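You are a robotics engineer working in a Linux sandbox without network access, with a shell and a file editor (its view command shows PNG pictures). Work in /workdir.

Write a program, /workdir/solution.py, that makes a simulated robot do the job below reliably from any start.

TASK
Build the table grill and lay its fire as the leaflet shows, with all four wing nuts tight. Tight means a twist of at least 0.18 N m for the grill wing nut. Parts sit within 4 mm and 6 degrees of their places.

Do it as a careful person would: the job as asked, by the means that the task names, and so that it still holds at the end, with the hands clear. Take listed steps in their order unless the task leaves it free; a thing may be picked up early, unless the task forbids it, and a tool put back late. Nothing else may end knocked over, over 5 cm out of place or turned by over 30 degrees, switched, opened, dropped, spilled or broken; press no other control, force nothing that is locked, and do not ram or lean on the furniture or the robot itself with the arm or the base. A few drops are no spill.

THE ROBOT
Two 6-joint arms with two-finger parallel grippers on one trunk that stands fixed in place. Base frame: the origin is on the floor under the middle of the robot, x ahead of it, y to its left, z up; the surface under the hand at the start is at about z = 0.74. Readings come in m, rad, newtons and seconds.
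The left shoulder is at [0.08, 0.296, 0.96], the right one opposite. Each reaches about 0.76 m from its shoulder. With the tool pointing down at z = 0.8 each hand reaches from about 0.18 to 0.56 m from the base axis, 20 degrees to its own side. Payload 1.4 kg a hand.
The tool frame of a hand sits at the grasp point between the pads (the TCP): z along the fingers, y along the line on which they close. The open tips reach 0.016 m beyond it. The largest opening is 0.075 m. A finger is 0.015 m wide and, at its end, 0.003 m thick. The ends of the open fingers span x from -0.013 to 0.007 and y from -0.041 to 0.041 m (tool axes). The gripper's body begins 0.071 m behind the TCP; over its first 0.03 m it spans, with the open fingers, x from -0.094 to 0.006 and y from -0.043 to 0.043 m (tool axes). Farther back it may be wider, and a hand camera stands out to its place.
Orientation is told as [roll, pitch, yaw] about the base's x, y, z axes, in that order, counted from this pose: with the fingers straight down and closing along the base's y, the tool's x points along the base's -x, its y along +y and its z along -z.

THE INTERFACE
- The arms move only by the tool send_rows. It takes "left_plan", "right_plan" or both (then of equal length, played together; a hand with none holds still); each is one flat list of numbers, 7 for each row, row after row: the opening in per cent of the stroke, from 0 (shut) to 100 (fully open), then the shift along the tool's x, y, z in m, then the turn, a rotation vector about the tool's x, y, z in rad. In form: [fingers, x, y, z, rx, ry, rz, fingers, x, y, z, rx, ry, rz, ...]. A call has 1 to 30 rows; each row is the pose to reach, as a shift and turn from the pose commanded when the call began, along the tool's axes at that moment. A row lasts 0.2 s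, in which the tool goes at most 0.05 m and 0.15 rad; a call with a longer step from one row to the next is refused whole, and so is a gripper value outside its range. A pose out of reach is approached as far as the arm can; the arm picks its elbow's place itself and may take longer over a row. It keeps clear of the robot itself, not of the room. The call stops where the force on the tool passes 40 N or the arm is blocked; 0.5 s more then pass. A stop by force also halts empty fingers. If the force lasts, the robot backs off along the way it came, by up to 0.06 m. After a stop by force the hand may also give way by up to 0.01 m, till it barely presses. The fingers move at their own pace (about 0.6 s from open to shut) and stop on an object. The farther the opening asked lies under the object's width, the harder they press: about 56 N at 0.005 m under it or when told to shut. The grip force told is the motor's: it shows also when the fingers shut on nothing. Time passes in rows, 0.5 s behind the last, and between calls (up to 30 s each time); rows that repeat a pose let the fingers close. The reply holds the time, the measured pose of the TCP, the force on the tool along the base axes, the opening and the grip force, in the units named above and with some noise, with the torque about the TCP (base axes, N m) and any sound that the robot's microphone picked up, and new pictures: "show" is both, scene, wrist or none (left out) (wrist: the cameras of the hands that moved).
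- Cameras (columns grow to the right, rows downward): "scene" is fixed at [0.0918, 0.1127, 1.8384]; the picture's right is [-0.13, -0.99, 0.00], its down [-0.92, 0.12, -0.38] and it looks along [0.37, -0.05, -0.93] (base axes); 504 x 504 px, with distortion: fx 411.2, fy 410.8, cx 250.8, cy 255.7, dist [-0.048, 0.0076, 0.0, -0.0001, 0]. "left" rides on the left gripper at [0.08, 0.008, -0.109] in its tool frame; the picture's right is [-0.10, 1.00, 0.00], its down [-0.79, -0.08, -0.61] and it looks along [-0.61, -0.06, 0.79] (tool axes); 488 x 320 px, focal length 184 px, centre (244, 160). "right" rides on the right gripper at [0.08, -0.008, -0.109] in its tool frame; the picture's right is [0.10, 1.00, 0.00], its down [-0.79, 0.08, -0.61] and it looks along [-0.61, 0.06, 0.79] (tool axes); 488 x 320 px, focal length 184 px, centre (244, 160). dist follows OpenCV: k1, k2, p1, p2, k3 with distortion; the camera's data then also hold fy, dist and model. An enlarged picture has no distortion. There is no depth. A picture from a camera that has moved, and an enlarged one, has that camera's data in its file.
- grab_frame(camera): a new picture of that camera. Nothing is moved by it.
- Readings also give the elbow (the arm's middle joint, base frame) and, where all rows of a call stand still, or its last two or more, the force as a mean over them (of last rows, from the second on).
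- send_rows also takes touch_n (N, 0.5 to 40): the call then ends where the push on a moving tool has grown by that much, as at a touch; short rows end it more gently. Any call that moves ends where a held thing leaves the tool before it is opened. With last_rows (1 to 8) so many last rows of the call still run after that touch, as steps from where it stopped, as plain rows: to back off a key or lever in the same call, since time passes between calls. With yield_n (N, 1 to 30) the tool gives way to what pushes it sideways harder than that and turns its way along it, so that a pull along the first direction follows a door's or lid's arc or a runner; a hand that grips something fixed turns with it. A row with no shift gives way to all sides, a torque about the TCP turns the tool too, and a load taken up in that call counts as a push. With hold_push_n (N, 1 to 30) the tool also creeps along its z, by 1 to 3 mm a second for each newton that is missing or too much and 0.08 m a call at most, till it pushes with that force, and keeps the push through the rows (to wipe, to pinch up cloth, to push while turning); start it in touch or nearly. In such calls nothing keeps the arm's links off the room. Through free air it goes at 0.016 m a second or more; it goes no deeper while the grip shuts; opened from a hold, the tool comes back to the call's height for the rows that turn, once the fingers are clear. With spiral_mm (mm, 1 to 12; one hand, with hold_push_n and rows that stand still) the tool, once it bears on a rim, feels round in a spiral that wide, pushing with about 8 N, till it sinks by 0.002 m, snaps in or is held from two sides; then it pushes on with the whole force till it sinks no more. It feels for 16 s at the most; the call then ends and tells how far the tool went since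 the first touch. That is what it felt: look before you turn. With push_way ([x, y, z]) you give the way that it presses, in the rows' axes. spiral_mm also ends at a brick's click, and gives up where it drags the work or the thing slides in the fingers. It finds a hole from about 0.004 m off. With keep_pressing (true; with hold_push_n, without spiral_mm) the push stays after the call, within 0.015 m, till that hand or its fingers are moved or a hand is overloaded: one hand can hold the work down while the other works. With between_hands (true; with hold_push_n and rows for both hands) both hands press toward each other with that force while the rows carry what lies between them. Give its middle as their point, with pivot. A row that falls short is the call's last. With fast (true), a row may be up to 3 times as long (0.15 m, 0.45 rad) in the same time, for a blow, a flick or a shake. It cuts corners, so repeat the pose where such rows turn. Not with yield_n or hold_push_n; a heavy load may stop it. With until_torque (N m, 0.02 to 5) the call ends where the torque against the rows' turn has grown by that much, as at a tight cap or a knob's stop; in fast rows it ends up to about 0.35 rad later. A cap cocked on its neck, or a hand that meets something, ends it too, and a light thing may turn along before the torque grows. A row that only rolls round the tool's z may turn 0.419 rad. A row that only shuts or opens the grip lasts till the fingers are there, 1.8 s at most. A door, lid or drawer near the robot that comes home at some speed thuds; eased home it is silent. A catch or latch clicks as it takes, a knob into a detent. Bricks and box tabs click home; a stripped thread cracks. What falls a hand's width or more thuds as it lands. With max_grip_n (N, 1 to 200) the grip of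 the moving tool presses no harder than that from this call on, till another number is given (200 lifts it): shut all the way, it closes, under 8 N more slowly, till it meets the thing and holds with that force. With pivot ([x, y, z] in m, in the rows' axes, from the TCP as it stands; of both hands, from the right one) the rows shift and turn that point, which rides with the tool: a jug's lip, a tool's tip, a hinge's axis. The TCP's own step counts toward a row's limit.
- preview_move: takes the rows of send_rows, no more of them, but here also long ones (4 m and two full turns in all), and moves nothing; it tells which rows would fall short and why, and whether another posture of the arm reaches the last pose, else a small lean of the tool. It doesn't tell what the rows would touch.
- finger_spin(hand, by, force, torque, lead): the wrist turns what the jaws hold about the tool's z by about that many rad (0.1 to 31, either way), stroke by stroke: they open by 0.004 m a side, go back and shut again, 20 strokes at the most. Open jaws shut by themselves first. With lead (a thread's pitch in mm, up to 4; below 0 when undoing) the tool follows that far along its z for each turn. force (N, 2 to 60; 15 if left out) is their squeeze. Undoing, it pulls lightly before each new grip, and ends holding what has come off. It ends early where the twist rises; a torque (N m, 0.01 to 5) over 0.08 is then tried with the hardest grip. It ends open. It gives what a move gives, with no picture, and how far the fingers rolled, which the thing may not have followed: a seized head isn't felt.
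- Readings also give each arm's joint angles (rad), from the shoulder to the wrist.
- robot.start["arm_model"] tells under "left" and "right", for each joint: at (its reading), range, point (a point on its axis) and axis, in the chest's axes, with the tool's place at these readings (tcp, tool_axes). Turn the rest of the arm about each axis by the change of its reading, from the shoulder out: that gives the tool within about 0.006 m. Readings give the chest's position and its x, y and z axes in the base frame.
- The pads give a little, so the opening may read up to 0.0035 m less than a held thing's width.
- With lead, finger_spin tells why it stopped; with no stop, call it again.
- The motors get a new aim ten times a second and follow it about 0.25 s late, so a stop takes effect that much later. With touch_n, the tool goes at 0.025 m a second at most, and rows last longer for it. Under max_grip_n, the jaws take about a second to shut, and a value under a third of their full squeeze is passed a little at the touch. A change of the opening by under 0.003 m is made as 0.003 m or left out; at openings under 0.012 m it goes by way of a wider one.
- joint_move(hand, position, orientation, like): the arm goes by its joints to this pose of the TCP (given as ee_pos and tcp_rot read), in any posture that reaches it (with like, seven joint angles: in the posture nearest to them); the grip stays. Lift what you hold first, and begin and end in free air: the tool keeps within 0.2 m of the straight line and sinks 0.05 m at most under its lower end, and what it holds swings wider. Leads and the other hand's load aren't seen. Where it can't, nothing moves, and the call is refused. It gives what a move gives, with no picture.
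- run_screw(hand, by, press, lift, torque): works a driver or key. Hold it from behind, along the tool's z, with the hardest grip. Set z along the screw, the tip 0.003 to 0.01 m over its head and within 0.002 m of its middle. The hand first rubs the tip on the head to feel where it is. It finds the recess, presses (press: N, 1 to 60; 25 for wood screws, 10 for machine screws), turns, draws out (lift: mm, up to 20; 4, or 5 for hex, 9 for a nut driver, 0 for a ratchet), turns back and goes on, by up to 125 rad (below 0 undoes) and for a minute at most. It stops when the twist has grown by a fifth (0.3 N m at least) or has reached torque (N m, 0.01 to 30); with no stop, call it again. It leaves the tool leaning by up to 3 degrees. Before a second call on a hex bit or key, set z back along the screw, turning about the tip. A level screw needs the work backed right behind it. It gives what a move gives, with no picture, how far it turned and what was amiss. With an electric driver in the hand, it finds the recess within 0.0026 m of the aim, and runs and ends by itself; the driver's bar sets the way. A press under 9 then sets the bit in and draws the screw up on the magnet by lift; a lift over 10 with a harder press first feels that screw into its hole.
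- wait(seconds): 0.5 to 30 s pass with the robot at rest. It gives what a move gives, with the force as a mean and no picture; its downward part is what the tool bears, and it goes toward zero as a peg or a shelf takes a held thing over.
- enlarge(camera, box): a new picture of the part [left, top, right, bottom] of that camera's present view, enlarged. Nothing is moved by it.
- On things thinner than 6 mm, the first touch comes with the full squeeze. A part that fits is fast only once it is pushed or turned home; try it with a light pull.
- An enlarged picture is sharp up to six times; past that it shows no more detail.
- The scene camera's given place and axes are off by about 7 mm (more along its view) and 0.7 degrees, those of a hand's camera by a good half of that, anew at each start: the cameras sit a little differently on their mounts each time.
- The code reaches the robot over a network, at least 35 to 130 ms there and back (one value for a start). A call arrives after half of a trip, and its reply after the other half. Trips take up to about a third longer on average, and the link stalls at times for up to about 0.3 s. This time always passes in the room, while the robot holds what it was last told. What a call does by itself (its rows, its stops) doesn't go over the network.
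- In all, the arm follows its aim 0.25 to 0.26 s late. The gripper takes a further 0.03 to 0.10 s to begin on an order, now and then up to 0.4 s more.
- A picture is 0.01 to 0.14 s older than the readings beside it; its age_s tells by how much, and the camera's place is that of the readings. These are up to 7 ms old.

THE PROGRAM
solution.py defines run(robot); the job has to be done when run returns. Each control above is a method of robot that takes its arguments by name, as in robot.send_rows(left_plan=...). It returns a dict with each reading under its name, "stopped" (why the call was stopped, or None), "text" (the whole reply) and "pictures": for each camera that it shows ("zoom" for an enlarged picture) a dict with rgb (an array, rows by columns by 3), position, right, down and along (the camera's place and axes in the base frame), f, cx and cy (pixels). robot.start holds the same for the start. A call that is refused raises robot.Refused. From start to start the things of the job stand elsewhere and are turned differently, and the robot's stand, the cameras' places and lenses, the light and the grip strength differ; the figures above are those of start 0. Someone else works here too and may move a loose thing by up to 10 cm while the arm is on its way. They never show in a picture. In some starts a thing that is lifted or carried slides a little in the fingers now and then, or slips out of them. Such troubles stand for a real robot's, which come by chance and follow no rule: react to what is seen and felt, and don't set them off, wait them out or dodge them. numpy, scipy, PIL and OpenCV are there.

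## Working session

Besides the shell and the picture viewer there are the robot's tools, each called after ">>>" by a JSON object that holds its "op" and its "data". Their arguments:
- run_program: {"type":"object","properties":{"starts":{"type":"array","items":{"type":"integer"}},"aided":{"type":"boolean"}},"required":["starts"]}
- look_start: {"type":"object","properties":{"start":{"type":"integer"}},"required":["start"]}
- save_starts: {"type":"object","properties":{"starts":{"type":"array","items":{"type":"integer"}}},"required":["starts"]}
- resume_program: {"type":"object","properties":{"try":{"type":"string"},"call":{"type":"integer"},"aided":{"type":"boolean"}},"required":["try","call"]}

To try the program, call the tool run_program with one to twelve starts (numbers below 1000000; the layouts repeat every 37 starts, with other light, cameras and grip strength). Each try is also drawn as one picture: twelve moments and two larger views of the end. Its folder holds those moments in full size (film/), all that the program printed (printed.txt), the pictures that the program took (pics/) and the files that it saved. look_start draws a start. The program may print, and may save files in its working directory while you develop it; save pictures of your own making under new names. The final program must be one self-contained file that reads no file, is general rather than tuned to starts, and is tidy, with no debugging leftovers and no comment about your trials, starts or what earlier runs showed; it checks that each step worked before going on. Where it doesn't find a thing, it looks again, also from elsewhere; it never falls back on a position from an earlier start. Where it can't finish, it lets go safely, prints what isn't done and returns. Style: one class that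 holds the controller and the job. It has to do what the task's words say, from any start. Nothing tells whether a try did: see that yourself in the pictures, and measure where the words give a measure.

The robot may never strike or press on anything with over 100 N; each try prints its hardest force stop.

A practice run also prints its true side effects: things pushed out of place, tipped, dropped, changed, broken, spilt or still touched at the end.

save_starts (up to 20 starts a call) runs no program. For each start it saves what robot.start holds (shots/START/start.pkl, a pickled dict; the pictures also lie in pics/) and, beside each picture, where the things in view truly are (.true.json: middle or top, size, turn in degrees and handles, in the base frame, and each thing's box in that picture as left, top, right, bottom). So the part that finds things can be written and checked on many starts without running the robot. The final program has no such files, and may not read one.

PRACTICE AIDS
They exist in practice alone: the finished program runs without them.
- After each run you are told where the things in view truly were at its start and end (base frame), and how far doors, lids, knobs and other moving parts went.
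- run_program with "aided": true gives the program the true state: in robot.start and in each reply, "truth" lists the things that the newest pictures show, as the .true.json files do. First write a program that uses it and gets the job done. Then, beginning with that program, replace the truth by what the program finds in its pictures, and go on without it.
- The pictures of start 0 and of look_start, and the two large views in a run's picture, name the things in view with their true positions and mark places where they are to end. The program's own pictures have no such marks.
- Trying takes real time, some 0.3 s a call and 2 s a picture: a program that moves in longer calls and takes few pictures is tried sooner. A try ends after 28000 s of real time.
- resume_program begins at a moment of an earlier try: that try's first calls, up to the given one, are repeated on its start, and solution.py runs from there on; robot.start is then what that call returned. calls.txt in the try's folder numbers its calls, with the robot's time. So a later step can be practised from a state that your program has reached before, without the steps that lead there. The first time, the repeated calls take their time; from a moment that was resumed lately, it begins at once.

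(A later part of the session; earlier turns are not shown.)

```bash
cd /workdir/src; cat 3_vision.py 4_arm.py
```

```text
# ---------------------------------------------------------------- fitting a model to a picture

PITCH = 0.5  # pixels between the samples across an edge


def view_of(tiles):
    """One view from enlarged pictures of a camera that stood still, with its lens and its told pose."""
    f = max(tile["f"] for tile in tiles)
    boxes = np.array([(np.array([(0, 0), t["rgb"].shape[1::-1]]) - (t["cx"], t["cy"])) * f / t["f"] for t in tiles])
    corner = boxes[:, 0].min(0)
    size = (boxes[:, 1].max(0) - corner).round().astype(int)
    rgb = np.zeros((size[1], size[0], 3), np.uint8)
    for tile, box in zip(tiles, boxes):
        scale = f / tile["f"]
        move = np.c_[np.eye(2) * scale, box[0] - corner + (scale - 1) / 2]
        cv2.warpAffine(tile["rgb"], move, size.tolist(), rgb, cv2.INTER_LINEAR, cv2.BORDER_TRANSPARENT)
    return Bag(rgb=cv2.GaussianBlur(rgb.astype(np.float32), (0, 0), 0.7), f=f, size=size, centre=-corner - 0.5,
               told=told_pose(tiles[0]), faint=0.035)


def told_pose(picture):
    axes = Rotation.from_matrix(np.c_[picture["right"], picture["down"], picture["along"]])
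    return pose(picture["position"], axes.as_matrix())


def halved(view):
    rgb = cv2.pyrDown(view.rgb)
    return Bag(rgb=rgb, f=view.f / 2, size=np.array(rgb.shape[1::-1]), centre=view.centre / 2, faint=view.faint)


def project(view, points):
    """Pixels of points given in the camera's frame."""
    return view.centre + view.f * points[..., :2] / np.maximum(points[..., 2:], 1e-4)


def unscreened(points, screens):
    """Which points (camera frame) none of the screens, each (body, pose, margin), hides."""
    free = np.ones(len(points), bool)
    for body, place, margin in screens:
        back = inv(place)
        free[free] = ~hidden(body, back[:3, 3], apply(back, points[free]), margin)
    return free


def visible_edges(view, body, T, screens=(), gap=4.0):
    """Edge points of a body at T (camera frame) that show, about gap pixels apart."""
    towards = inv(T)[:3, 3] - body.points
    front = [(towards * n).sum(1) > 0 for n in (body.first, body.second)]
    points = apply(T, body.points)
    pixels = project(view, points)
    run = project(view, points + body.tangent @ T[:3, :3].T * body.span[:, None]) - pixels
    keep = np.where(body.soft, front[0] != front[1], front[0] | front[1]) & (points[:, 2] > 0.02)
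    index = np.flatnonzero(keep & ((pixels > 3) & (pixels < view.size - 4)).all(1))
    index = index[np.diff(np.cumsum(norm(run[index])) // gap, prepend=-1) > 0]
    return index[unscreened(points[index], [(body, T, -0.00015), *screens])]


def edge_profiles(view, points, tangent, T, reach):
    """Edge strength across each edge point, and the pixels it moves for a step of T."""
    seen = apply(T, points)
    pixels = project(view, seen)
    along = project(view, seen + 1e-4 * tangent @ T[:3, :3].T) - pixels
    along /= norm(along)[:, None] + 1e-12
    across = along[:, ::-1] * (-1, 1)
    half = int(reach / PITCH) + 1
    offsets = np.arange(-half, half + 1) * PITCH
    colour = 0
    for shift in (-1.5, 0, 1.5):
        at = ((pixels + shift * along)[:, None] + offsets[:, None] * across[:, None]).astype(np.float32)
        colour = colour + cv2.remap(view.rgb, at, None, cv2.INTER_CUBIC, borderMode=cv2.BORDER_REPLICATE) / 3
    slope = (colour[:, 2:] - colour[:, :-2]) / (2 * PITCH)
    colour = cv2.blur(colour, (9, 1))[:, 1:-1] + 10
    level = norm(colour)
    shade = (slope * colour).sum(2) / level
    tint = np.maximum((slope ** 2).sum(2) - shade ** 2, 0)
    strength = np.sqrt(shade ** 2 + 9 * tint) / (cv2.dilate(level, np.ones((1, 13))) + 20)
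    push = np.c_[across, -(across * seen[:, :2]).sum(1) / seen[:, 2]] * view.f / seen[:, 2:] @ T[:3, :3]
    return strength / view.faint, np.c_[push, np.cross(points, push)]


def peaks_of(strength):
    """Offsets (pixels) and merits (0 to 1) of the edges along each profile."""
    before, here, after = strength[:, :-2], strength[:, 1:-1], strength[:, 2:]
    bend = np.minimum(before + after - 2 * here, -1e-9)
    offset = np.arange(here.shape[1]) - here.shape[1] // 2 + np.clip((before - after) / (2 * bend), -1, 1)
    return offset * PITCH, np.where((here >= before) & (here > after), here ** 2 / (here ** 2 + 1), 0)


def refine(peaks, slope, guess, widths):
    """Refine a step, in units of which 1 is likely, so that the edge points lie on edges."""
    offset, merit = peaks
    rows = np.arange(len(slope))
    for width in widths:
        fit = merit * np.exp(-0.5 * ((offset - (slope @ guess)[:, None]) / width) ** 2)
        best = fit.argmax(1)
        weight = fit[rows, best] * 0.15
        information = slope.T @ (slope * weight[:, None]) + np.eye(len(guess))
        guess = np.linalg.solve(information, slope.T @ (weight * offset[rows, best]))
    return guess, fit[rows, best], information


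def coarse_step(view, points, tangent, T, spread):
    """Search the three ways in which the likely steps move the picture most."""
    pick = np.linspace(0, len(points) - 1, min(len(points), 260)).astype(int)
    points, tangent = points[pick], tangent[pick]
    slope = edge_profiles(view, points, tangent, T, 1)[1] @ spread
    _, sizes, ways = np.linalg.svd(slope / np.sqrt(len(slope)), full_matrices=False)
    for _ in range(4):
        if np.prod(np.maximum(sizes[:3], 1)) > 300:
            view, sizes = halved(view), sizes / 2
    strength, slope = edge_profiles(view, points, tangent, T, min(4.5 * norm(sizes) + 4, 120))
    peaks, slope = peaks_of(strength), slope @ spread
    merit = cv2.GaussianBlur(cv2.dilate(peaks[1].astype(np.float32), np.ones((1, 5))), (0, 0), 2, sigmaY=1e-3)
    axes = [np.linspace(-3, 3, 2 * int(2.5 * s) + 1) if s > 0.4 else [0.0] for s in np.minimum(sizes[:3], 20)]
    grid = np.stack(np.meshgrid(*axes, indexing="ij"), -1).reshape(-1, 3)
    grid = (grid[norm(grid) <= 3.3] @ ways[:3]).astype(np.float32)
    scores = np.zeros(len(grid), np.float32)
    for row, move in zip(merit, (slope / PITCH).astype(np.float32)):
        scores += row.take((grid @ move + len(row) / 2).astype(np.int32), mode="clip")
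    scores = scores / len(merit) - 0.004 * norm(grid) ** 2
    found = []
    for _ in range(min(8, len(grid))):
        guess = grid[scores.argmax()]
        scores[norm((grid - guess) @ ways.T * sizes) < 2.5] = -1
        guess, fit, _ = refine(peaks, slope, guess, (3, 2.5, 2, 2, 1.5, 1.5, 1.2, 1.2))
        found.append((fit.mean() - 0.004 * guess @ guess, guess))
    return max(found, key=lambda pair: pair[0])[1]


def align(view, items, start, spread, screens=(), gap=4.0):
    """Move a frame (given in the camera's) till the edges of the items in it match the picture.

    Items are (body, pose in the frame); spread (6 x 6) maps unit normal numbers to likely steps of the frame.
    """
    T, moved = start, np.zeros(6)
    for widths in (None, (2.5, 2, 1.5, 1.5, 1.2, 1.2), (1.2, 1, 0.8, 0.8, 0.8)):
        points, tangent = [], []
        for i, (body, place) in enumerate(items):
            others = [(b, T @ p, -0.00015) for j, (b, p) in enumerate(items) if j != i]
            index = visible_edges(view, body, T @ place, [*others, *screens], gap)
            points.append(apply(place, body.points[index]))
            tangent.append(body.tangent[index] @ place[:3, :3].T)
        points, tangent = np.vstack(points), np.vstack(tangent)
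        if len(points) < 12:
            return Bag(T=start, score=0.0, points=points[:0], fits=points[:0, 0], moved=moved * 0)
        if widths is None:
            moved = coarse_step(view, points, tangent, T, spread)
        else:
            strength, slope = edge_profiles(view, points, tangent, T, 7)
            (offset, merit), slope = peaks_of(strength), slope @ spread
            moved, fits, information = refine((offset + (slope @ moved)[:, None], merit), slope, moved, widths)
        T = start @ step(spread @ moved)
    return Bag(T=T, score=float(fits.mean()), points=points, fits=fits, moved=moved, information=information)


# ---------------------------------------------------------------- finding things on the table

WORK_AREA = np.array([(0.13, -0.62), (0.80, 0.74)])


def tint_of(rgb):
    level = np.log(np.maximum(rgb, 0) + 4)
    return np.stack([level[..., 0] - level[..., 1], level[..., 1] - level[..., 2], level[..., 1]], -1)


def layer(view, eye, picture, z, area, cell):
    """The picture as it falls on a level plane, with rows along x and columns along y."""
    lens = np.array([[view.f, 0, view.centre[0]], [0, view.f, view.centre[1]], [0, 0, 1]])
    plane = np.array([[0, cell, area[0, 0]], [cell, 0, area[0, 1]], [0, 0, z], [0, 0, 1]])
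    size = ((area[1] - area[0]) / cell).astype(int)[::-1]
    return cv2.warpPerspective(picture, lens @ inv(eye)[:3] @ plane, size.tolist(),
                               flags=cv2.INTER_LINEAR | cv2.WARP_INVERSE_MAP, borderValue=(np.nan,) * 3)


def table_tint(view, eye):
    tints = tint_of(layer(view, eye, view.rgb, TABLE, np.array([(0.25, -0.5), (0.65, 0.6)]), 0.004))
    tints = tints[np.isfinite(tints[..., 0])]
    return np.median(tints, 0) if len(tints) else np.zeros(3)


def likeness(tints, colour):
    """How well tints, less that of the table, agree with a colour (0 to 1)."""
    return np.nan_to_num(np.exp(-0.5 * (((tints - colour[0]) / colour[1]) ** 2).sum(-1))).astype(np.float32)


def edge_field(tints):
    """Edges as complex numbers: the angle is twice that of the edge, the size up to 1."""
    tints = tints * np.float32((2, 2, 1))
    slope = cv2.Sobel(tints, -1, 0, 1, scale=0.125) + 1j * cv2.Sobel(tints, -1, 1, 0, scale=0.125)
    slope = np.nan_to_num(slope)
    square, power = -(slope ** 2).sum(2), (abs(slope) ** 2).sum(2)
    real, imaginary, power = [cv2.GaussianBlur(m, (0, 0), 0.6) for m in (square.real, square.imag, power)]
    return ((real + 1j * imaginary) / (power + 0.06 ** 2)).astype(np.complex64)


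def outline(view, points):
    return cv2.convexHull(project(view, points).clip(-1e4, 1e4).astype(np.int32))


def covered(view, screens):
    """The pixels that the screens cover."""
    mask = np.zeros(view.rgb.shape[:2], np.uint8)
    for body, place, _ in screens:
        for corners in body.solids:
            seen = apply(place, corners)
            if seen[:, 2].min() > 0.01:
                cv2.fillConvexPoly(mask, outline(view, seen), 1)
    return cv2.dilate(mask, np.ones((5, 5))) > 0


def likely_spots(view, eye, name, rest, area, mask, count):
    """Poses at which a kind of thing, lying in its rest pose on the table, agrees best with the view."""
    body = KINDS[name].looks
    radius = norm(apply(rest, body.box)[:, :2]).max()
    cell = max(0.002, radius / 45)
    above = Bag(f=1000.0, centre=np.zeros(2) + 500, size=np.zeros(2) + 1000)
    index = visible_edges(above, body, pose((0, 0, 1), (PI, 0, 0)) @ rest, gap=2)
    index = index[abs(body.tangent[index] @ rest[2, :3]) < 0.3]
    index = np.random.default_rng(0).permutation(index)[:70]
    edges, tangent = apply(rest, body.points[index]), body.tangent[index] @ rest[:3, :3].T
    inner = apply(rest, body.inner[:24])
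    bounds = area + np.array([[-1], [1]]) * (radius + 2 * cell)
    pixels = cell * view.f / norm(eye[:3, 3] - (*area.mean(0), TABLE))
    tints = tint_of(cv2.GaussianBlur(view.rgb, (0, 0), 0.35 * pixels)) - table_tint(view, eye)
    tints[mask] = np.nan
    levels = [(points[:, 2] / (2 * cell)).round().astype(int) for points in (edges, inner)]
    fields = {k: edge_field(layer(view, eye, tints, TABLE + 2 * cell * k, bounds, cell)) for k in set(levels[0])}
    alike = likeness(tints, KINDS[name].colour)
    colours = {k: np.nan_to_num(layer(view, eye, alike, TABLE + 2 * cell * k, bounds, cell)) for k in set(levels[1])}
    rows, columns = ((area[1] - area[0]) / cell).astype(int)

    def window(picture, point):
        i, j = ((point[:2] + area[0] - bounds[0]) / cell).round().astype(int)
        return picture[i:i + rows, j:j + columns]

    period = KINDS[name].period if rest[2, 2] > 0.99 else 2 * PI
    yaws = np.linspace(-period / 2, period / 2, int(period * radius / (1.8 * cell)) + 1, endpoint=False)
    best, best_yaw = np.full((rows, columns), -1, np.float32), np.zeros((rows, columns), np.float32)
    for yaw in yaws[abs(yaws) < 0.6] if name == "leaflet" else yaws:
        turn = flat(0, 0, 0, yaw)
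        phases = np.exp(-2j * (np.arctan2(tangent[:, 1], tangent[:, 0]) + yaw)).astype(np.complex64)
        edge = sum(window(fields[k], p) * phase for k, p, phase in zip(levels[0], apply(turn, edges), phases)).real
        colour = sum(window(colours[k], p) for k, p in zip(levels[1], apply(turn, inner)))
        score = edge / len(edges) * (0.25 + colour / len(inner))
        best_yaw[score > best] = yaw
        best = np.maximum(best, score)
    spots, near = [], int(max(0.008, radius / 6) / cell)
    for _ in range(count):
        i, j = np.unravel_index(best.argmax(), best.shape)
        if best[i, j] > 0.08:
            spots.append(flat(*(area[0] + cell * np.array((i, j))), TABLE, best_yaw[i, j]) @ rest)
        best[max(i - near, 0):i + near + 1, max(j - near, 0):j + near + 1] = -1
    return spots


def contrast(view, eye, name, T, mask):
    """How much more the colour of a kind shows on its outline at T (camera frame) than round it."""
    this, wood = KINDS[name], table_tint(view, eye)
    corners = outline(view, apply(T, np.vstack(this.looks.solids)))[:, 0].astype(float)
    rim = np.vstack([corners + (np.roll(corners, 1, 0) - corners) * share for share in (0.25, 0.5, 0.75)])
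    outward = rim - corners.mean(0)
    rim += outward / (norm(outward)[:, None] + 1e-9) * (2 + 0.005 * view.f / T[2, 3])
    shares = []
    for pixels in (project(view, apply(T, this.looks.inner)), rim):
        u, v = pixels[((pixels >= 0) & (pixels < view.size - 1)).all(1)].round().astype(int).T
        alike = likeness(tint_of(view.rgb[v, u]) - wood, this.colour)[~mask[v, u]]
        shares.append(alike.sum() / max(len(alike), 0.7 * len(pixels)))
    return shares[0] - 0.7 * shares[1]


def recognise(view, eye, name, screens, area=WORK_AREA, rest=np.eye(4), count=6):
    """Merits and poses of the places where the view may show a kind of thing; screens are the known things."""
    mask, found = covered(view, screens), []
    spots = likely_spots(view, eye, name, rest, area, mask, count)
    if name == "bowl":
        spots = [spot @ flat(0, 0, 0, yaw) for spot in spots[:2] for yaw in (0, PI)]
    for spot in spots:
        spread = carry(inv(rest)) @ np.diag(spread_of((4, 4, 1.5), (5, 5, 50 if name == "plate" else 100)))
        fit = align(view, [(KINDS[name].looks, np.eye(4))], inv(eye) @ spot, spread, screens)
        found.append((fit.score * (0.5 + contrast(view, eye, name, fit.T, mask)), eye @ fit.T))
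    return sorted(found, key=lambda pair: -pair[0])
# ---------------------------------------------------------------- arm and hand

# Joint angles count from the posture with the upper arm upright and the fingers down.
AXES = np.eye(3)[[2, 1, 1, 1, 0, 2]]
LINKS = np.array([(20, 0, 41), (0, 0, 264), (245, 0, 60), (0, 0, -74), (0, 0, 0), (-44, 0, -166.3)]) * MM
LIMITS = np.array([(-2.58, -1.53, -1.05, -3.1, -1.53, -2.06), (2.58, 2.06, 1.48, -0.035, 1.53, 2.06)])
DOWN = pose(turn=(0, PI, 0))
FRICTION = np.array([5, 14, 10, 9, 11, 7.5]) * MM  # rad by which a moving joint trails its aim
LANDING = 0.0025  # rad by which that varies
# What the joint readings miss (rad): offset, sag for each N m, a slowly changing rest, and rattle.
JOINT_ERRORS = np.array([[30] * 6, [5, 5, 5, 20, 20, 20], [3] * 6, [0.8] * 6]) * MM
STROKE = 0.075
HOVER = 0.045
PAD = np.array([1.2, 0, 11]) * MM  # the point between the pads that grips, in the tool's frame

# Sections of a finger: z, back and front x, inner and outer distance from the pad's face.
SECTIONS = [[(x, y, z) for x in (back, 7) for y in (inner, outer)] for z, back, inner, outer in (
    (16, -4, 0, 2.8), (-10.8, -25.7, 0, 7.7), (-45, -56.6, 3, 21), (-71, -94, 3, 28))]
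FINGER = [np.array(a + b, float) for a, b in zip(SECTIONS, SECTIONS[1:])]
FINGERS = [shape([solid * (1, side, 1) for solid in FINGER], spacing=3) for side in (1, -1)]
PALM = shape([block((-94, 8), 44, (-135, -71)), block((-85, -3), 40, (-210, -135)),
              block((8, 104), 24, (-135, -94))], spacing=20)
HOUSING = shape([block((-94, 8), 44, (-135, -71))], spacing=20)


def finger_tip(side):
    """The end of a finger, of which only the outline is looked for."""
    body = shape([solid * (1, side, 1) for solid in FINGER[:2]], spacing=1)
    height = body.points[:, 2]
    keep = (height > -0.036) & ((abs(body.tangent[:, 2]) > 0.3) | (height > 0.0155))
    for field in ("points", "tangent", "first", "second", "soft", "span"):
        setattr(body, field, getattr(body, field)[keep])
    body.soft[:] = True
    return body


FINGER_TIPS = [finger_tip(1), finger_tip(-1)]


def finger_places(width):
    return [flat(0, side * width / 2, 0) for side in (1, -1)]


def chain(q):
    """The tool's pose and the joints' points and axes, from the arm's foot."""
    T, points, axes = np.eye(4), [], []
    for angle, axis, link in zip(q, AXES, LINKS):
        points.append(T[:3, 3])
        axes.append(T[:3, :3] @ axis)
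        T = T @ pose(turn=axis * angle) @ pose(link)
    return T @ DOWN, np.array(points), np.array(axes)


def joints_for(T):
    """Joint angles for one or many tool poses given from the arm's foot; not numbers where out of reach."""
    R = T[..., :3, :3] @ DOWN[:3, :3]
    x, y, z = np.moveaxis(T[..., :3, 3] - R @ LINKS[5], -1, 0)
    swing = np.arctan2(y, x)
    cos, sin = np.cos(swing)[..., None], np.sin(swing)[..., None]
    ahead, aside = cos * R[..., 0, :] + sin * R[..., 1, :], cos * R[..., 1, :] - sin * R[..., 0, :]
    pitch = np.arctan2(ahead[..., 2], R[..., 2, 2])
    out = np.hypot(x, y) - LINKS[0, 0] - LINKS[3, 2] * np.sin(pitch)
    up = z - LINKS[0, 2] - LINKS[3, 2] * np.cos(pitch)
    upper, fore = norm(LINKS[1:3])
    with np.errstate(invalid="ignore"):
        bend = np.arccos((out ** 2 + up ** 2 - upper ** 2 - fore ** 2) / (2 * upper * fore))
    shoulder = np.arctan2(out, up) - np.arctan2(fore * np.sin(bend), upper + fore * np.cos(bend))
    elbow = bend - np.arctan2(LINKS[2, 0], LINKS[2, 2])
    return np.stack([swing, shoulder, elbow, pitch - shoulder - elbow, -np.arcsin(aside[..., 2].clip(-1, 1)),
                     np.arctan2(aside[..., 0], aside[..., 1])], -1)


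def leeway(q):
    """How far one or many postures are from the nearest joint limit."""
    return np.nan_to_num(np.minimum(q - LIMITS[0], LIMITS[1] - q).min(-1), nan=-1)


def error_weights(q):
    """How much each of the joint errors counts in a posture; sag goes by the torque of the arm's weight."""
    tool, points, axes = chain(q)
    masses = [(1.2, points[1:3].mean(0)), (1.0, points[2:4].mean(0)), (0.4, points[4]), (0.35, points[5]),
              (0.7, apply(tool, (-0.03, 0, -0.09)))]
    weights = np.ones((4, 6))
    for j in range(6):
        moment = sum(mass * (centre - points[j]) for mass, centre in masses[max(j - 1, 0):])
        weights[1, j] = 9.8 * np.cross(UP, moment) @ axes[j]
    return weights


def tool_pose(position, yaw=0.0, tilt=0.0):
    """A tool pointing down, turned by the yaw, with the fingers tilted away from its camera's side."""
    return flat(*position, yaw) @ pose(turn=(0, -tilt, 0)) @ DOWN


@cache
def grips_of(name):
    """All tool poses that hold a kind of part (in its frame), with the widths and the costs."""
    grips = [(tool_pose(np.array(point) * MM, angle + side, tilt) @ pose(-PAD), width * MM, cost)
             for *point, angle, width, cost in KINDS[name].grips
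             for side in (PI / 2, -PI / 2) for tilt in np.radians(np.arange(-60, 61, 7.5))]
    return [np.array(column) for column in zip(*grips)]


def between(start, end, shares):
    """Poses on the straight way from one pose to another."""
    turn = rotvec(inv(start) @ end)
    return np.array([pose(start[:3, 3] + share * (end - start)[:3, 3], (start @ pose(turn=share * turn))[:3, :3])
                     for share in shares])


def row_lengths(postures, shift, turn):
    """How many rows of this shift and turn each step of a path takes."""
    tools = [chain(q)[0] for q in postures]
    steps = np.array([unstep(inv(a) @ b) for a, b in zip(tools, tools[1:])])
    return np.maximum(norm(steps[:, :3]) / shift, norm(steps[:, 3:]) / turn)


def resampled(postures, lengths, marks):
    """The postures at these marks along a path whose steps have the given lengths."""
    return np.array([np.interp(marks, np.r_[0, np.cumsum(lengths)], joint) for joint in np.transpose(postures)]).T


def fine(postures, size=0.08):
    """The same path in steps of at most this many rad."""
    lengths = abs(np.diff(postures, axis=0)).max(1) / size + 1e-9
    marks = np.r_[0, np.cumsum(lengths)]
    return resampled(postures, lengths, np.union1d(marks, np.arange(0, marks[-1])))


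def paced(postures, speed):
    """A posture for each row along a path, with a soft start and a soft end."""
    postures = fine(postures)
    lengths = row_lengths(postures, 0.04 * speed, 0.125 * speed) + 1e-9
    count = int(lengths.sum() + 2.5) if lengths.sum() > 0.33 else 1
    rows = np.arange(count)
    shares = np.cumsum(np.minimum(1, np.minimum((rows + 1) / 2, (count - rows) / 3)))
    return resampled(postures, lengths, shares / shares[-1] * lengths.sum())


def hand_clearance(tool, width, cloud, load=None, far=0.02):
    """How far the hand, with its load (body, pose in the tool), stays from the cloud and the table."""
    points = apply(inv(tool), cloud)
    points = points[norm(points) < 0.25]
    folded = np.c_[points[:, 0], abs(points[:, 1]) - width / 2, points[:, 2]]
    corners = [*(np.vstack(FINGERS[i].solids) + (0, side * width / 2, 0) for i, side in enumerate((1, -1))),
               *PALM.solids]
    room = min(clearance(FINGERS[0], folded, far), clearance(PALM, points, far + 0.004) - 0.004)
    if load:
        room = min(room, clearance(load[0], apply(inv(load[1]), points), far))
        corners.append(apply(load[1], load[0].box))
    return min(room, apply(tool, np.vstack(corners))[:, 2].min() - TABLE)
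```

```bash
cd /workdir/src; sed -n 1,300p 5_job.py
```

```text
# ---------------------------------------------------------------- the controller and the job

class GrillBuilder:
    """Keeps the estimate of robot and parts, moves the arms and carries out the leaflet's steps.

    A frame has a parent (none for the room), a place in it, and a slice of the filter's covariance.
    """

    def __init__(self, robot):
        self.robot = robot
        self.frames, self.things, self.cov = [], [], np.zeros((0, 0))
        self.plate = None
        self.scene = self.add_frame("scene", None, told_pose(robot.start["pictures"]["scene"]), spread_of(7, 12))
        self.arms = [self.add_arm(name, side) for name, side in (("left", 1), ("right", -1))]
        self.add_thing("trunk", None, np.eye(4), spread_of(0.1, 0.1))

    # ------------------------------------------------------------ the estimate

    def add_frame(self, name, parent, place, spread, **more):
        first = len(self.cov)
        self.cov = block_diag(self.cov, np.diag(np.square(spread)))
        self.frames.append(Bag(name=name, parent=parent, place=place, at=slice(first, len(self.cov)), **more))
        return self.frames[-1]

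    def add_thing(self, name, parent, place, spread):
        self.things.append(self.add_frame(f"{name} {len(self.things)}", parent, place, spread, kind=name,
                                          body=KINDS[name].body, seat=None))
        return self.things[-1]

    def add_arm(self, name, side):
        start = self.robot.start
        foot = pose(np.add(start["chest position"], start["arm_model"][name]["point"][0]))
        told = self.told_tool(start, name)
        mount = inv(told) @ told_pose(start["pictures"][name])
        q = joints_for(inv(foot) @ told)
        base = self.add_frame(f"{name} base", None, foot, spread_of(3, 10))
        joints = self.add_frame(f"{name} joints", base, None, JOINT_ERRORS.ravel(), q=q, errors=np.zeros((4, 6)))
        tool = self.add_frame(f"{name} tool", joints, np.eye(4), spread_of(5, 35))
        camera = self.add_frame(name, tool, mount, spread_of((3, 3, 6), 6))
        return Bag(name=name, side=side, foot=foot, mount=mount, base=base, joints=joints, tool=tool, camera=camera,
                   aim=None, bias=np.zeros(6), opening=STROKE, width=start[f"{name}_grip_width"], held=None,
                   parked=False)

    @staticmethod
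    def told_tool(reply, name):
        return pose(reply[f"{name}_ee_pos"], Rotation.from_euler("xyz", reply[f"{name}_tcp_rot"]).as_matrix()) @ DOWN

    def where(self, frame):
        """A frame's pose in the room."""
        if frame is None:
            return np.eye(4)
        if frame.place is None:
            return self.where(frame.parent) @ chain(frame.q + self.joint_error(frame))[0]
        return self.where(frame.parent) @ frame.place

    @staticmethod
    def joint_error(joints):
        return (joints.errors * error_weights(joints.q)).sum(0)

    def influence(self, frame):
        """How each of the filter's errors moves a frame, as a step of the room."""
        if frame is None:
            return np.zeros((6, len(self.cov)))
        moves = self.influence(frame.parent)
        if frame.place is None:
            _, points, axes = chain(frame.q + self.joint_error(frame))
            turns = carry(self.where(frame.parent)) @ np.c_[np.cross(points, axes), axes].T
            moves[:, frame.at] = np.hstack([turns * weights for weights in error_weights(frame.q)])
        else:
            moves[:, frame.at] = carry(self.where(frame))
        return moves

    def correct(self, change):
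        for frame in self.frames:
            if frame.place is None:
                frame.errors = frame.errors + change[frame.at].reshape(4, 6)
            else:
                frame.place = frame.place @ step(change[frame.at])

    def doubt(self, frame, spread, about=np.eye(4)):
        """Add uncertainty to a frame, given at a pose in its own axes."""
        moves = carry(about) * spread
        self.cov[frame.at, frame.at] += moves @ moves.T

    def put(self, frame, parent, place, spread, about=np.eye(4)):
        """Start the estimate of a frame anew."""
        frame.parent, frame.place = parent, place
        self.cov[frame.at] = self.cov[:, frame.at] = 0
        self.doubt(frame, spread, about)

    def note_posture(self, arm, told):
        """Take a new reading of the tool; the passing joint errors fade with the way that was gone."""
        joints = arm.joints
        q = joints_for(inv(arm.foot) @ told)
        if np.isnan(q).any():
            return
        keep = np.repeat(np.exp(-abs(q - joints.q).sum() / np.array([np.inf, np.inf, 1.0, 0.006])), 6)
        joints.q, joints.errors = q, joints.errors * keep.reshape(4, 6)
        self.cov[joints.at] *= keep[:, None]
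        self.cov[:, joints.at] *= keep
        self.cov[joints.at, joints.at] += np.diag(JOINT_ERRORS.ravel() ** 2 * (1 - keep ** 2))

    # ------------------------------------------------------------ seeing

    def picture(self, camera, box, zoom):
        """A view of a box of a camera's picture, pieced together from enlargements."""
        size = np.array(self.robot.start["pictures"][camera.name]["rgb"].shape[1::-1])
        low, high = np.clip(box, 0, size)
        tile = np.ceil(size / np.clip((size / np.maximum(high - low, 1)).min(), zoom, 5.9))
        spare = np.maximum(tile - (high - low), 0) / 2
        first, last = np.clip([low - spare, high + spare - tile], 0, size - tile)
        counts = np.ceil((last - first - 4).clip(0) / (tile - 6)).astype(int) + 1
        tiles = [self.robot.enlarge(camera=camera.name, box=[int(n) for n in (u, v, u + tile[0], v + tile[1])])
                 ["pictures"]["zoom"] for u in np.linspace(first[0], last[0], counts[0])
                 for v in np.linspace(first[1], last[1], counts[1])]
        view = view_of(tiles)
        view.camera = camera
        for arm in self.arms:
            if camera is arm.camera:
                self.note_posture(arm, view.told @ inv(arm.mount))
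        return view

    def picture_of(self, camera, points, margin=0.008, zoom=1.9):
        """A view that holds these points of the room as far as the camera sees them."""
        lens = self.robot.start["pictures"][camera.name]
        seen = apply(inv(self.where(camera)), points)
        pixels = project(Bag(f=lens["f"], centre=np.array([lens["cx"], lens["cy"]])), seen)
        border = margin * lens["f"] / max(seen[:, 2].mean(), 0.1) + 2
        low, high = pixels.min(0) - border, pixels.max(0) + border
        if camera is not self.scene:
            high[1] = min(high[1], 240)
        return self.picture(camera, (low, high), zoom)

    def screens(self, camera, without=()):
        """What may stand in a camera's way: the things and the hands."""
        back = inv(self.where(camera))
        found = [(thing.body, back @ self.where(thing), 0.0003) for thing in self.things if thing not in without]
        for arm in self.arms:
            tool = back @ self.where(arm.tool)
            if arm.tool not in without:
                found += [(body, tool @ place, 0.001) for body, place in zip(FINGERS, finger_places(arm.width))]
                found.append((HOUSING if camera is arm.camera else PALM, tool, 0.002))
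        return found

    def group(self, thing):
        """A thing with all that rides on it."""
        return [thing] + [other for other in self.things if other.parent is thing]

    def fit(self, view, frame, items, screens, extra=np.zeros((6, 6))):
        """Fit items to a view, within what the estimate and the extra covariance allow for their frame."""
        eye, T = self.where(view.camera), self.where(frame)
        moves = carry(inv(T)) @ (self.influence(frame) - self.influence(view.camera))
        corners = np.vstack([apply(place, body.box) for body, place in items])
        ray = np.r_[corners.mean(0) - apply(inv(T), eye[:3, 3]), 0, 0, 0]
        size = norm(np.ptp(corners, axis=0))
        # The models are good to a tenth of a millimetre or two, which tells the more on the distance.
        blur = 0.0002 + 0.0003 * norm(ray)
        noise = np.diag(np.r_[[blur] * 3, [blur / size] * 3] ** 2) + np.outer(ray, ray) * (blur / size) ** 2
        spread = np.linalg.cholesky(moves @ self.cov @ moves.T + noise + extra)
        fit = align(view, items, inv(eye) @ T, spread, screens)
        fit.gain = self.cov @ moves.T @ np.linalg.inv(spread).T
        fit.step = spread @ fit.moved
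        return fit

    def measure(self, view, frame, items=None, least=0.4):
        """Update the estimate by a frame's fit in a view. Gives the fit; its score is under least if it failed."""
        members = [frame] if items else self.group(frame)
        items = items or [(part.body, np.eye(4) if part is frame else part.place) for part in members]
        for last in (False, True):
            fit = self.fit(view, frame, items, self.screens(view.camera, members))
            if fit.score < least:
                break
            self.correct(fit.gain @ fit.moved)
            # After a long step the fit is repeated, since the filter is linear only over short ones.
            if last or (norm(fit.step[:3]) < 0.004 and norm(fit.step[3:]) < 0.03):
                self.cov -= fit.gain @ (np.eye(6) - np.linalg.inv(fit.information)) @ fit.gain.T
                break
        return fit

    def corners(self, *things):
        return np.vstack([apply(self.where(thing), thing.body.box) for thing in things])

    def look(self, camera, *things, margin=0.008):
        """Picture the things and measure them. Gives the fits."""
        view = self.picture_of(camera, self.corners(*things), margin)
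        return [self.measure(view, thing) for thing in things]

    # ------------------------------------------------------------ moving

    def call(self, control, **arguments):
        reply = getattr(self.robot, control)(**arguments)
        for arm in self.arms:
            self.note_posture(arm, self.told_tool(reply, arm.name))
            arm.width = reply[f"{arm.name}_grip_width"]
        return reply

    def posture(self, arm, tool):
        """The joint readings at which the tool truly has this pose, or these poses."""
        q = joints_for(inv(self.where(arm.base)) @ tool @ inv(arm.tool.place))
        return q - self.joint_error(arm.joints)

    def tools_at(self, arm, postures):
        base, error = self.where(arm.base), self.joint_error(arm.joints)
        return np.array([base @ chain(q + error)[0] @ arm.tool.place for q in postures])

    def relax(self, arm):
        """Command the arm to where it stands, which ends any push and makes its aim known."""
        arm.aim = np.clip(arm.joints.q + arm.bias, *LIMITS)
        T = arm.foot @ chain(arm.aim)[0] @ DOWN
        self.call("joint_move", hand=arm.name, position=T[:3, 3].tolist(),
                  orientation=Rotation.from_matrix(T[:3, :3]).as_euler("xyz").tolist())

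    def send(self, arm, aims, **options):
        """Send one row for each of these aims of the joints. Gives the reason if the robot stopped them."""
        if arm.aim is None:
            self.relax(arm)
        scale = 3 if options.get("fast") else 1
        path = [arm.aim]
        for aim, length in zip(aims, row_lengths([arm.aim, *aims], 0.047 * scale, 0.143 * scale)):
            path += list(np.linspace(path[-1], aim, int(length) + 2)[1:])
        chunk = 21 // scale
        for first in range(0, len(path) - 1, chunk):
            start = inv(chain(path[first])[0])
            rows = [(100 * arm.opening / STROKE, *unstep(start @ chain(q)[0])) for q in path[first + 1:][:chunk]]
            reply = self.call("send_rows", **{f"{arm.name}_plan": np.ravel(rows).tolist()}, **options)
            if reply["stopped"] or "out of reach" in reply["text"]:
                arm.aim = None
                return reply["stopped"] or "out of reach"
        arm.aim = path[-1]
        return None

    def drive(self, arm, postures, speed=1.0, free=True, **options):
        """Follow a path of postures; each moving joint is aimed ahead by what its friction holds it back."""
        if arm.aim is None:
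            self.relax(arm)
        arm.parked = False
        start = trail = arm.joints.q
        aims, play = [], 0.0012
        for q in paced([start, *postures], speed):
            trail = np.clip(trail, q - play, q + play)
            aims.append(q + arm.bias + FRICTION * (q - trail) / play)
        stopped = self.send(arm, aims, **options)
        if free and not stopped:
            miss = np.where(abs(q - start) > 0.01, q - arm.joints.q, 0)
            arm.bias = np.clip(arm.bias + 0.35 * miss.clip(-0.015, 0.015), -0.05, 0.05)
        return stopped

    def straight(self, arm, tool, start=None):
        """Postures along the straight way of the tool to a pose."""
        start = self.where(arm.tool) if start is None else start
        way = unstep(inv(start) @ tool)
        count = int(max(norm(way[:3]) / 0.01, norm(way[3:]) / 0.08)) + 1
        return self.posture(arm, between(start, tool, np.arange(1, count + 1) / count))

    def move(self, arm, tool, speed=0.5, **options):
        """Move the tool straight to a pose."""
        postures = self.straight(arm, tool)
        if leeway(postures).min() < -0.01:
            raise RuntimeError(f"the {arm.name} arm cannot reach its aim")
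        return self.drive(arm, postures, speed, **options)

    def nudge(self, arm, tool, points, upward=0.3):
        """Bring points of the tool's frame to where that pose has them, by as few joints as pays."""
        now = self.where(arm.tool)
        _, pivots, axes = chain(arm.joints.q)
        here = apply(now, points)
        weights = np.array([1, 1, upward]) / np.sqrt(len(points))
        miss = ((apply(tool, points) - here) * weights).ravel()
        levers = np.array([(np.cross(axis, here - apply(arm.foot, pivot)) * weights).ravel()
                           for pivot, axis in zip(pivots, axes)]).T
        choices = []
        for joints in (np.arange(1, 64)[:, None] >> np.arange(6)) & 1:
            used = levers * joints
            change = np.linalg.solve(used.T @ used + 0.01 ** 2 * np.eye(6), used.T @ miss)
            choices.append((norm(miss - used @ change) ** 2 + ((used * LANDING) ** 2).sum() / 2, change))
        return self.drive(arm, [arm.joints.q + min(choices, key=lambda choice: choice[0])[1]])

    def miss(self, arm, tool, points, upward=0.3):
        """How far the worst of these points of the tool's frame is from where that pose has it."""
        return norm((apply(tool, points) - apply(self.where(arm.tool), points)) * (1, 1, upward)).max()

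    def settle(self, arm, tool, points, within, upward=0.3, tries=5):
        for _ in range(tries):
            if self.miss(arm, tool, points, upward) < within:
                return
            self.nudge(arm, tool, points, upward)

    def set_fingers(self, arm, opening, **options):
        arm.opening = float(np.clip(opening, 0, STROKE))
        if arm.aim is None:
            self.relax(arm)
        return self.send(arm, [arm.aim], **options)

    def cloud(self, *without):
        """Points on everything that a hand could hit."""
        return np.vstack([apply(self.where(thing), thing.body.cloud) for thing in self.things if thing not in without])

    def lifted(self, arm, tool, level):
        """The tool raised to a level, and drawn toward the arm's foot if it cannot get there otherwise."""
        top = raised(tool, max(level - tool[2, 3], 0))
```

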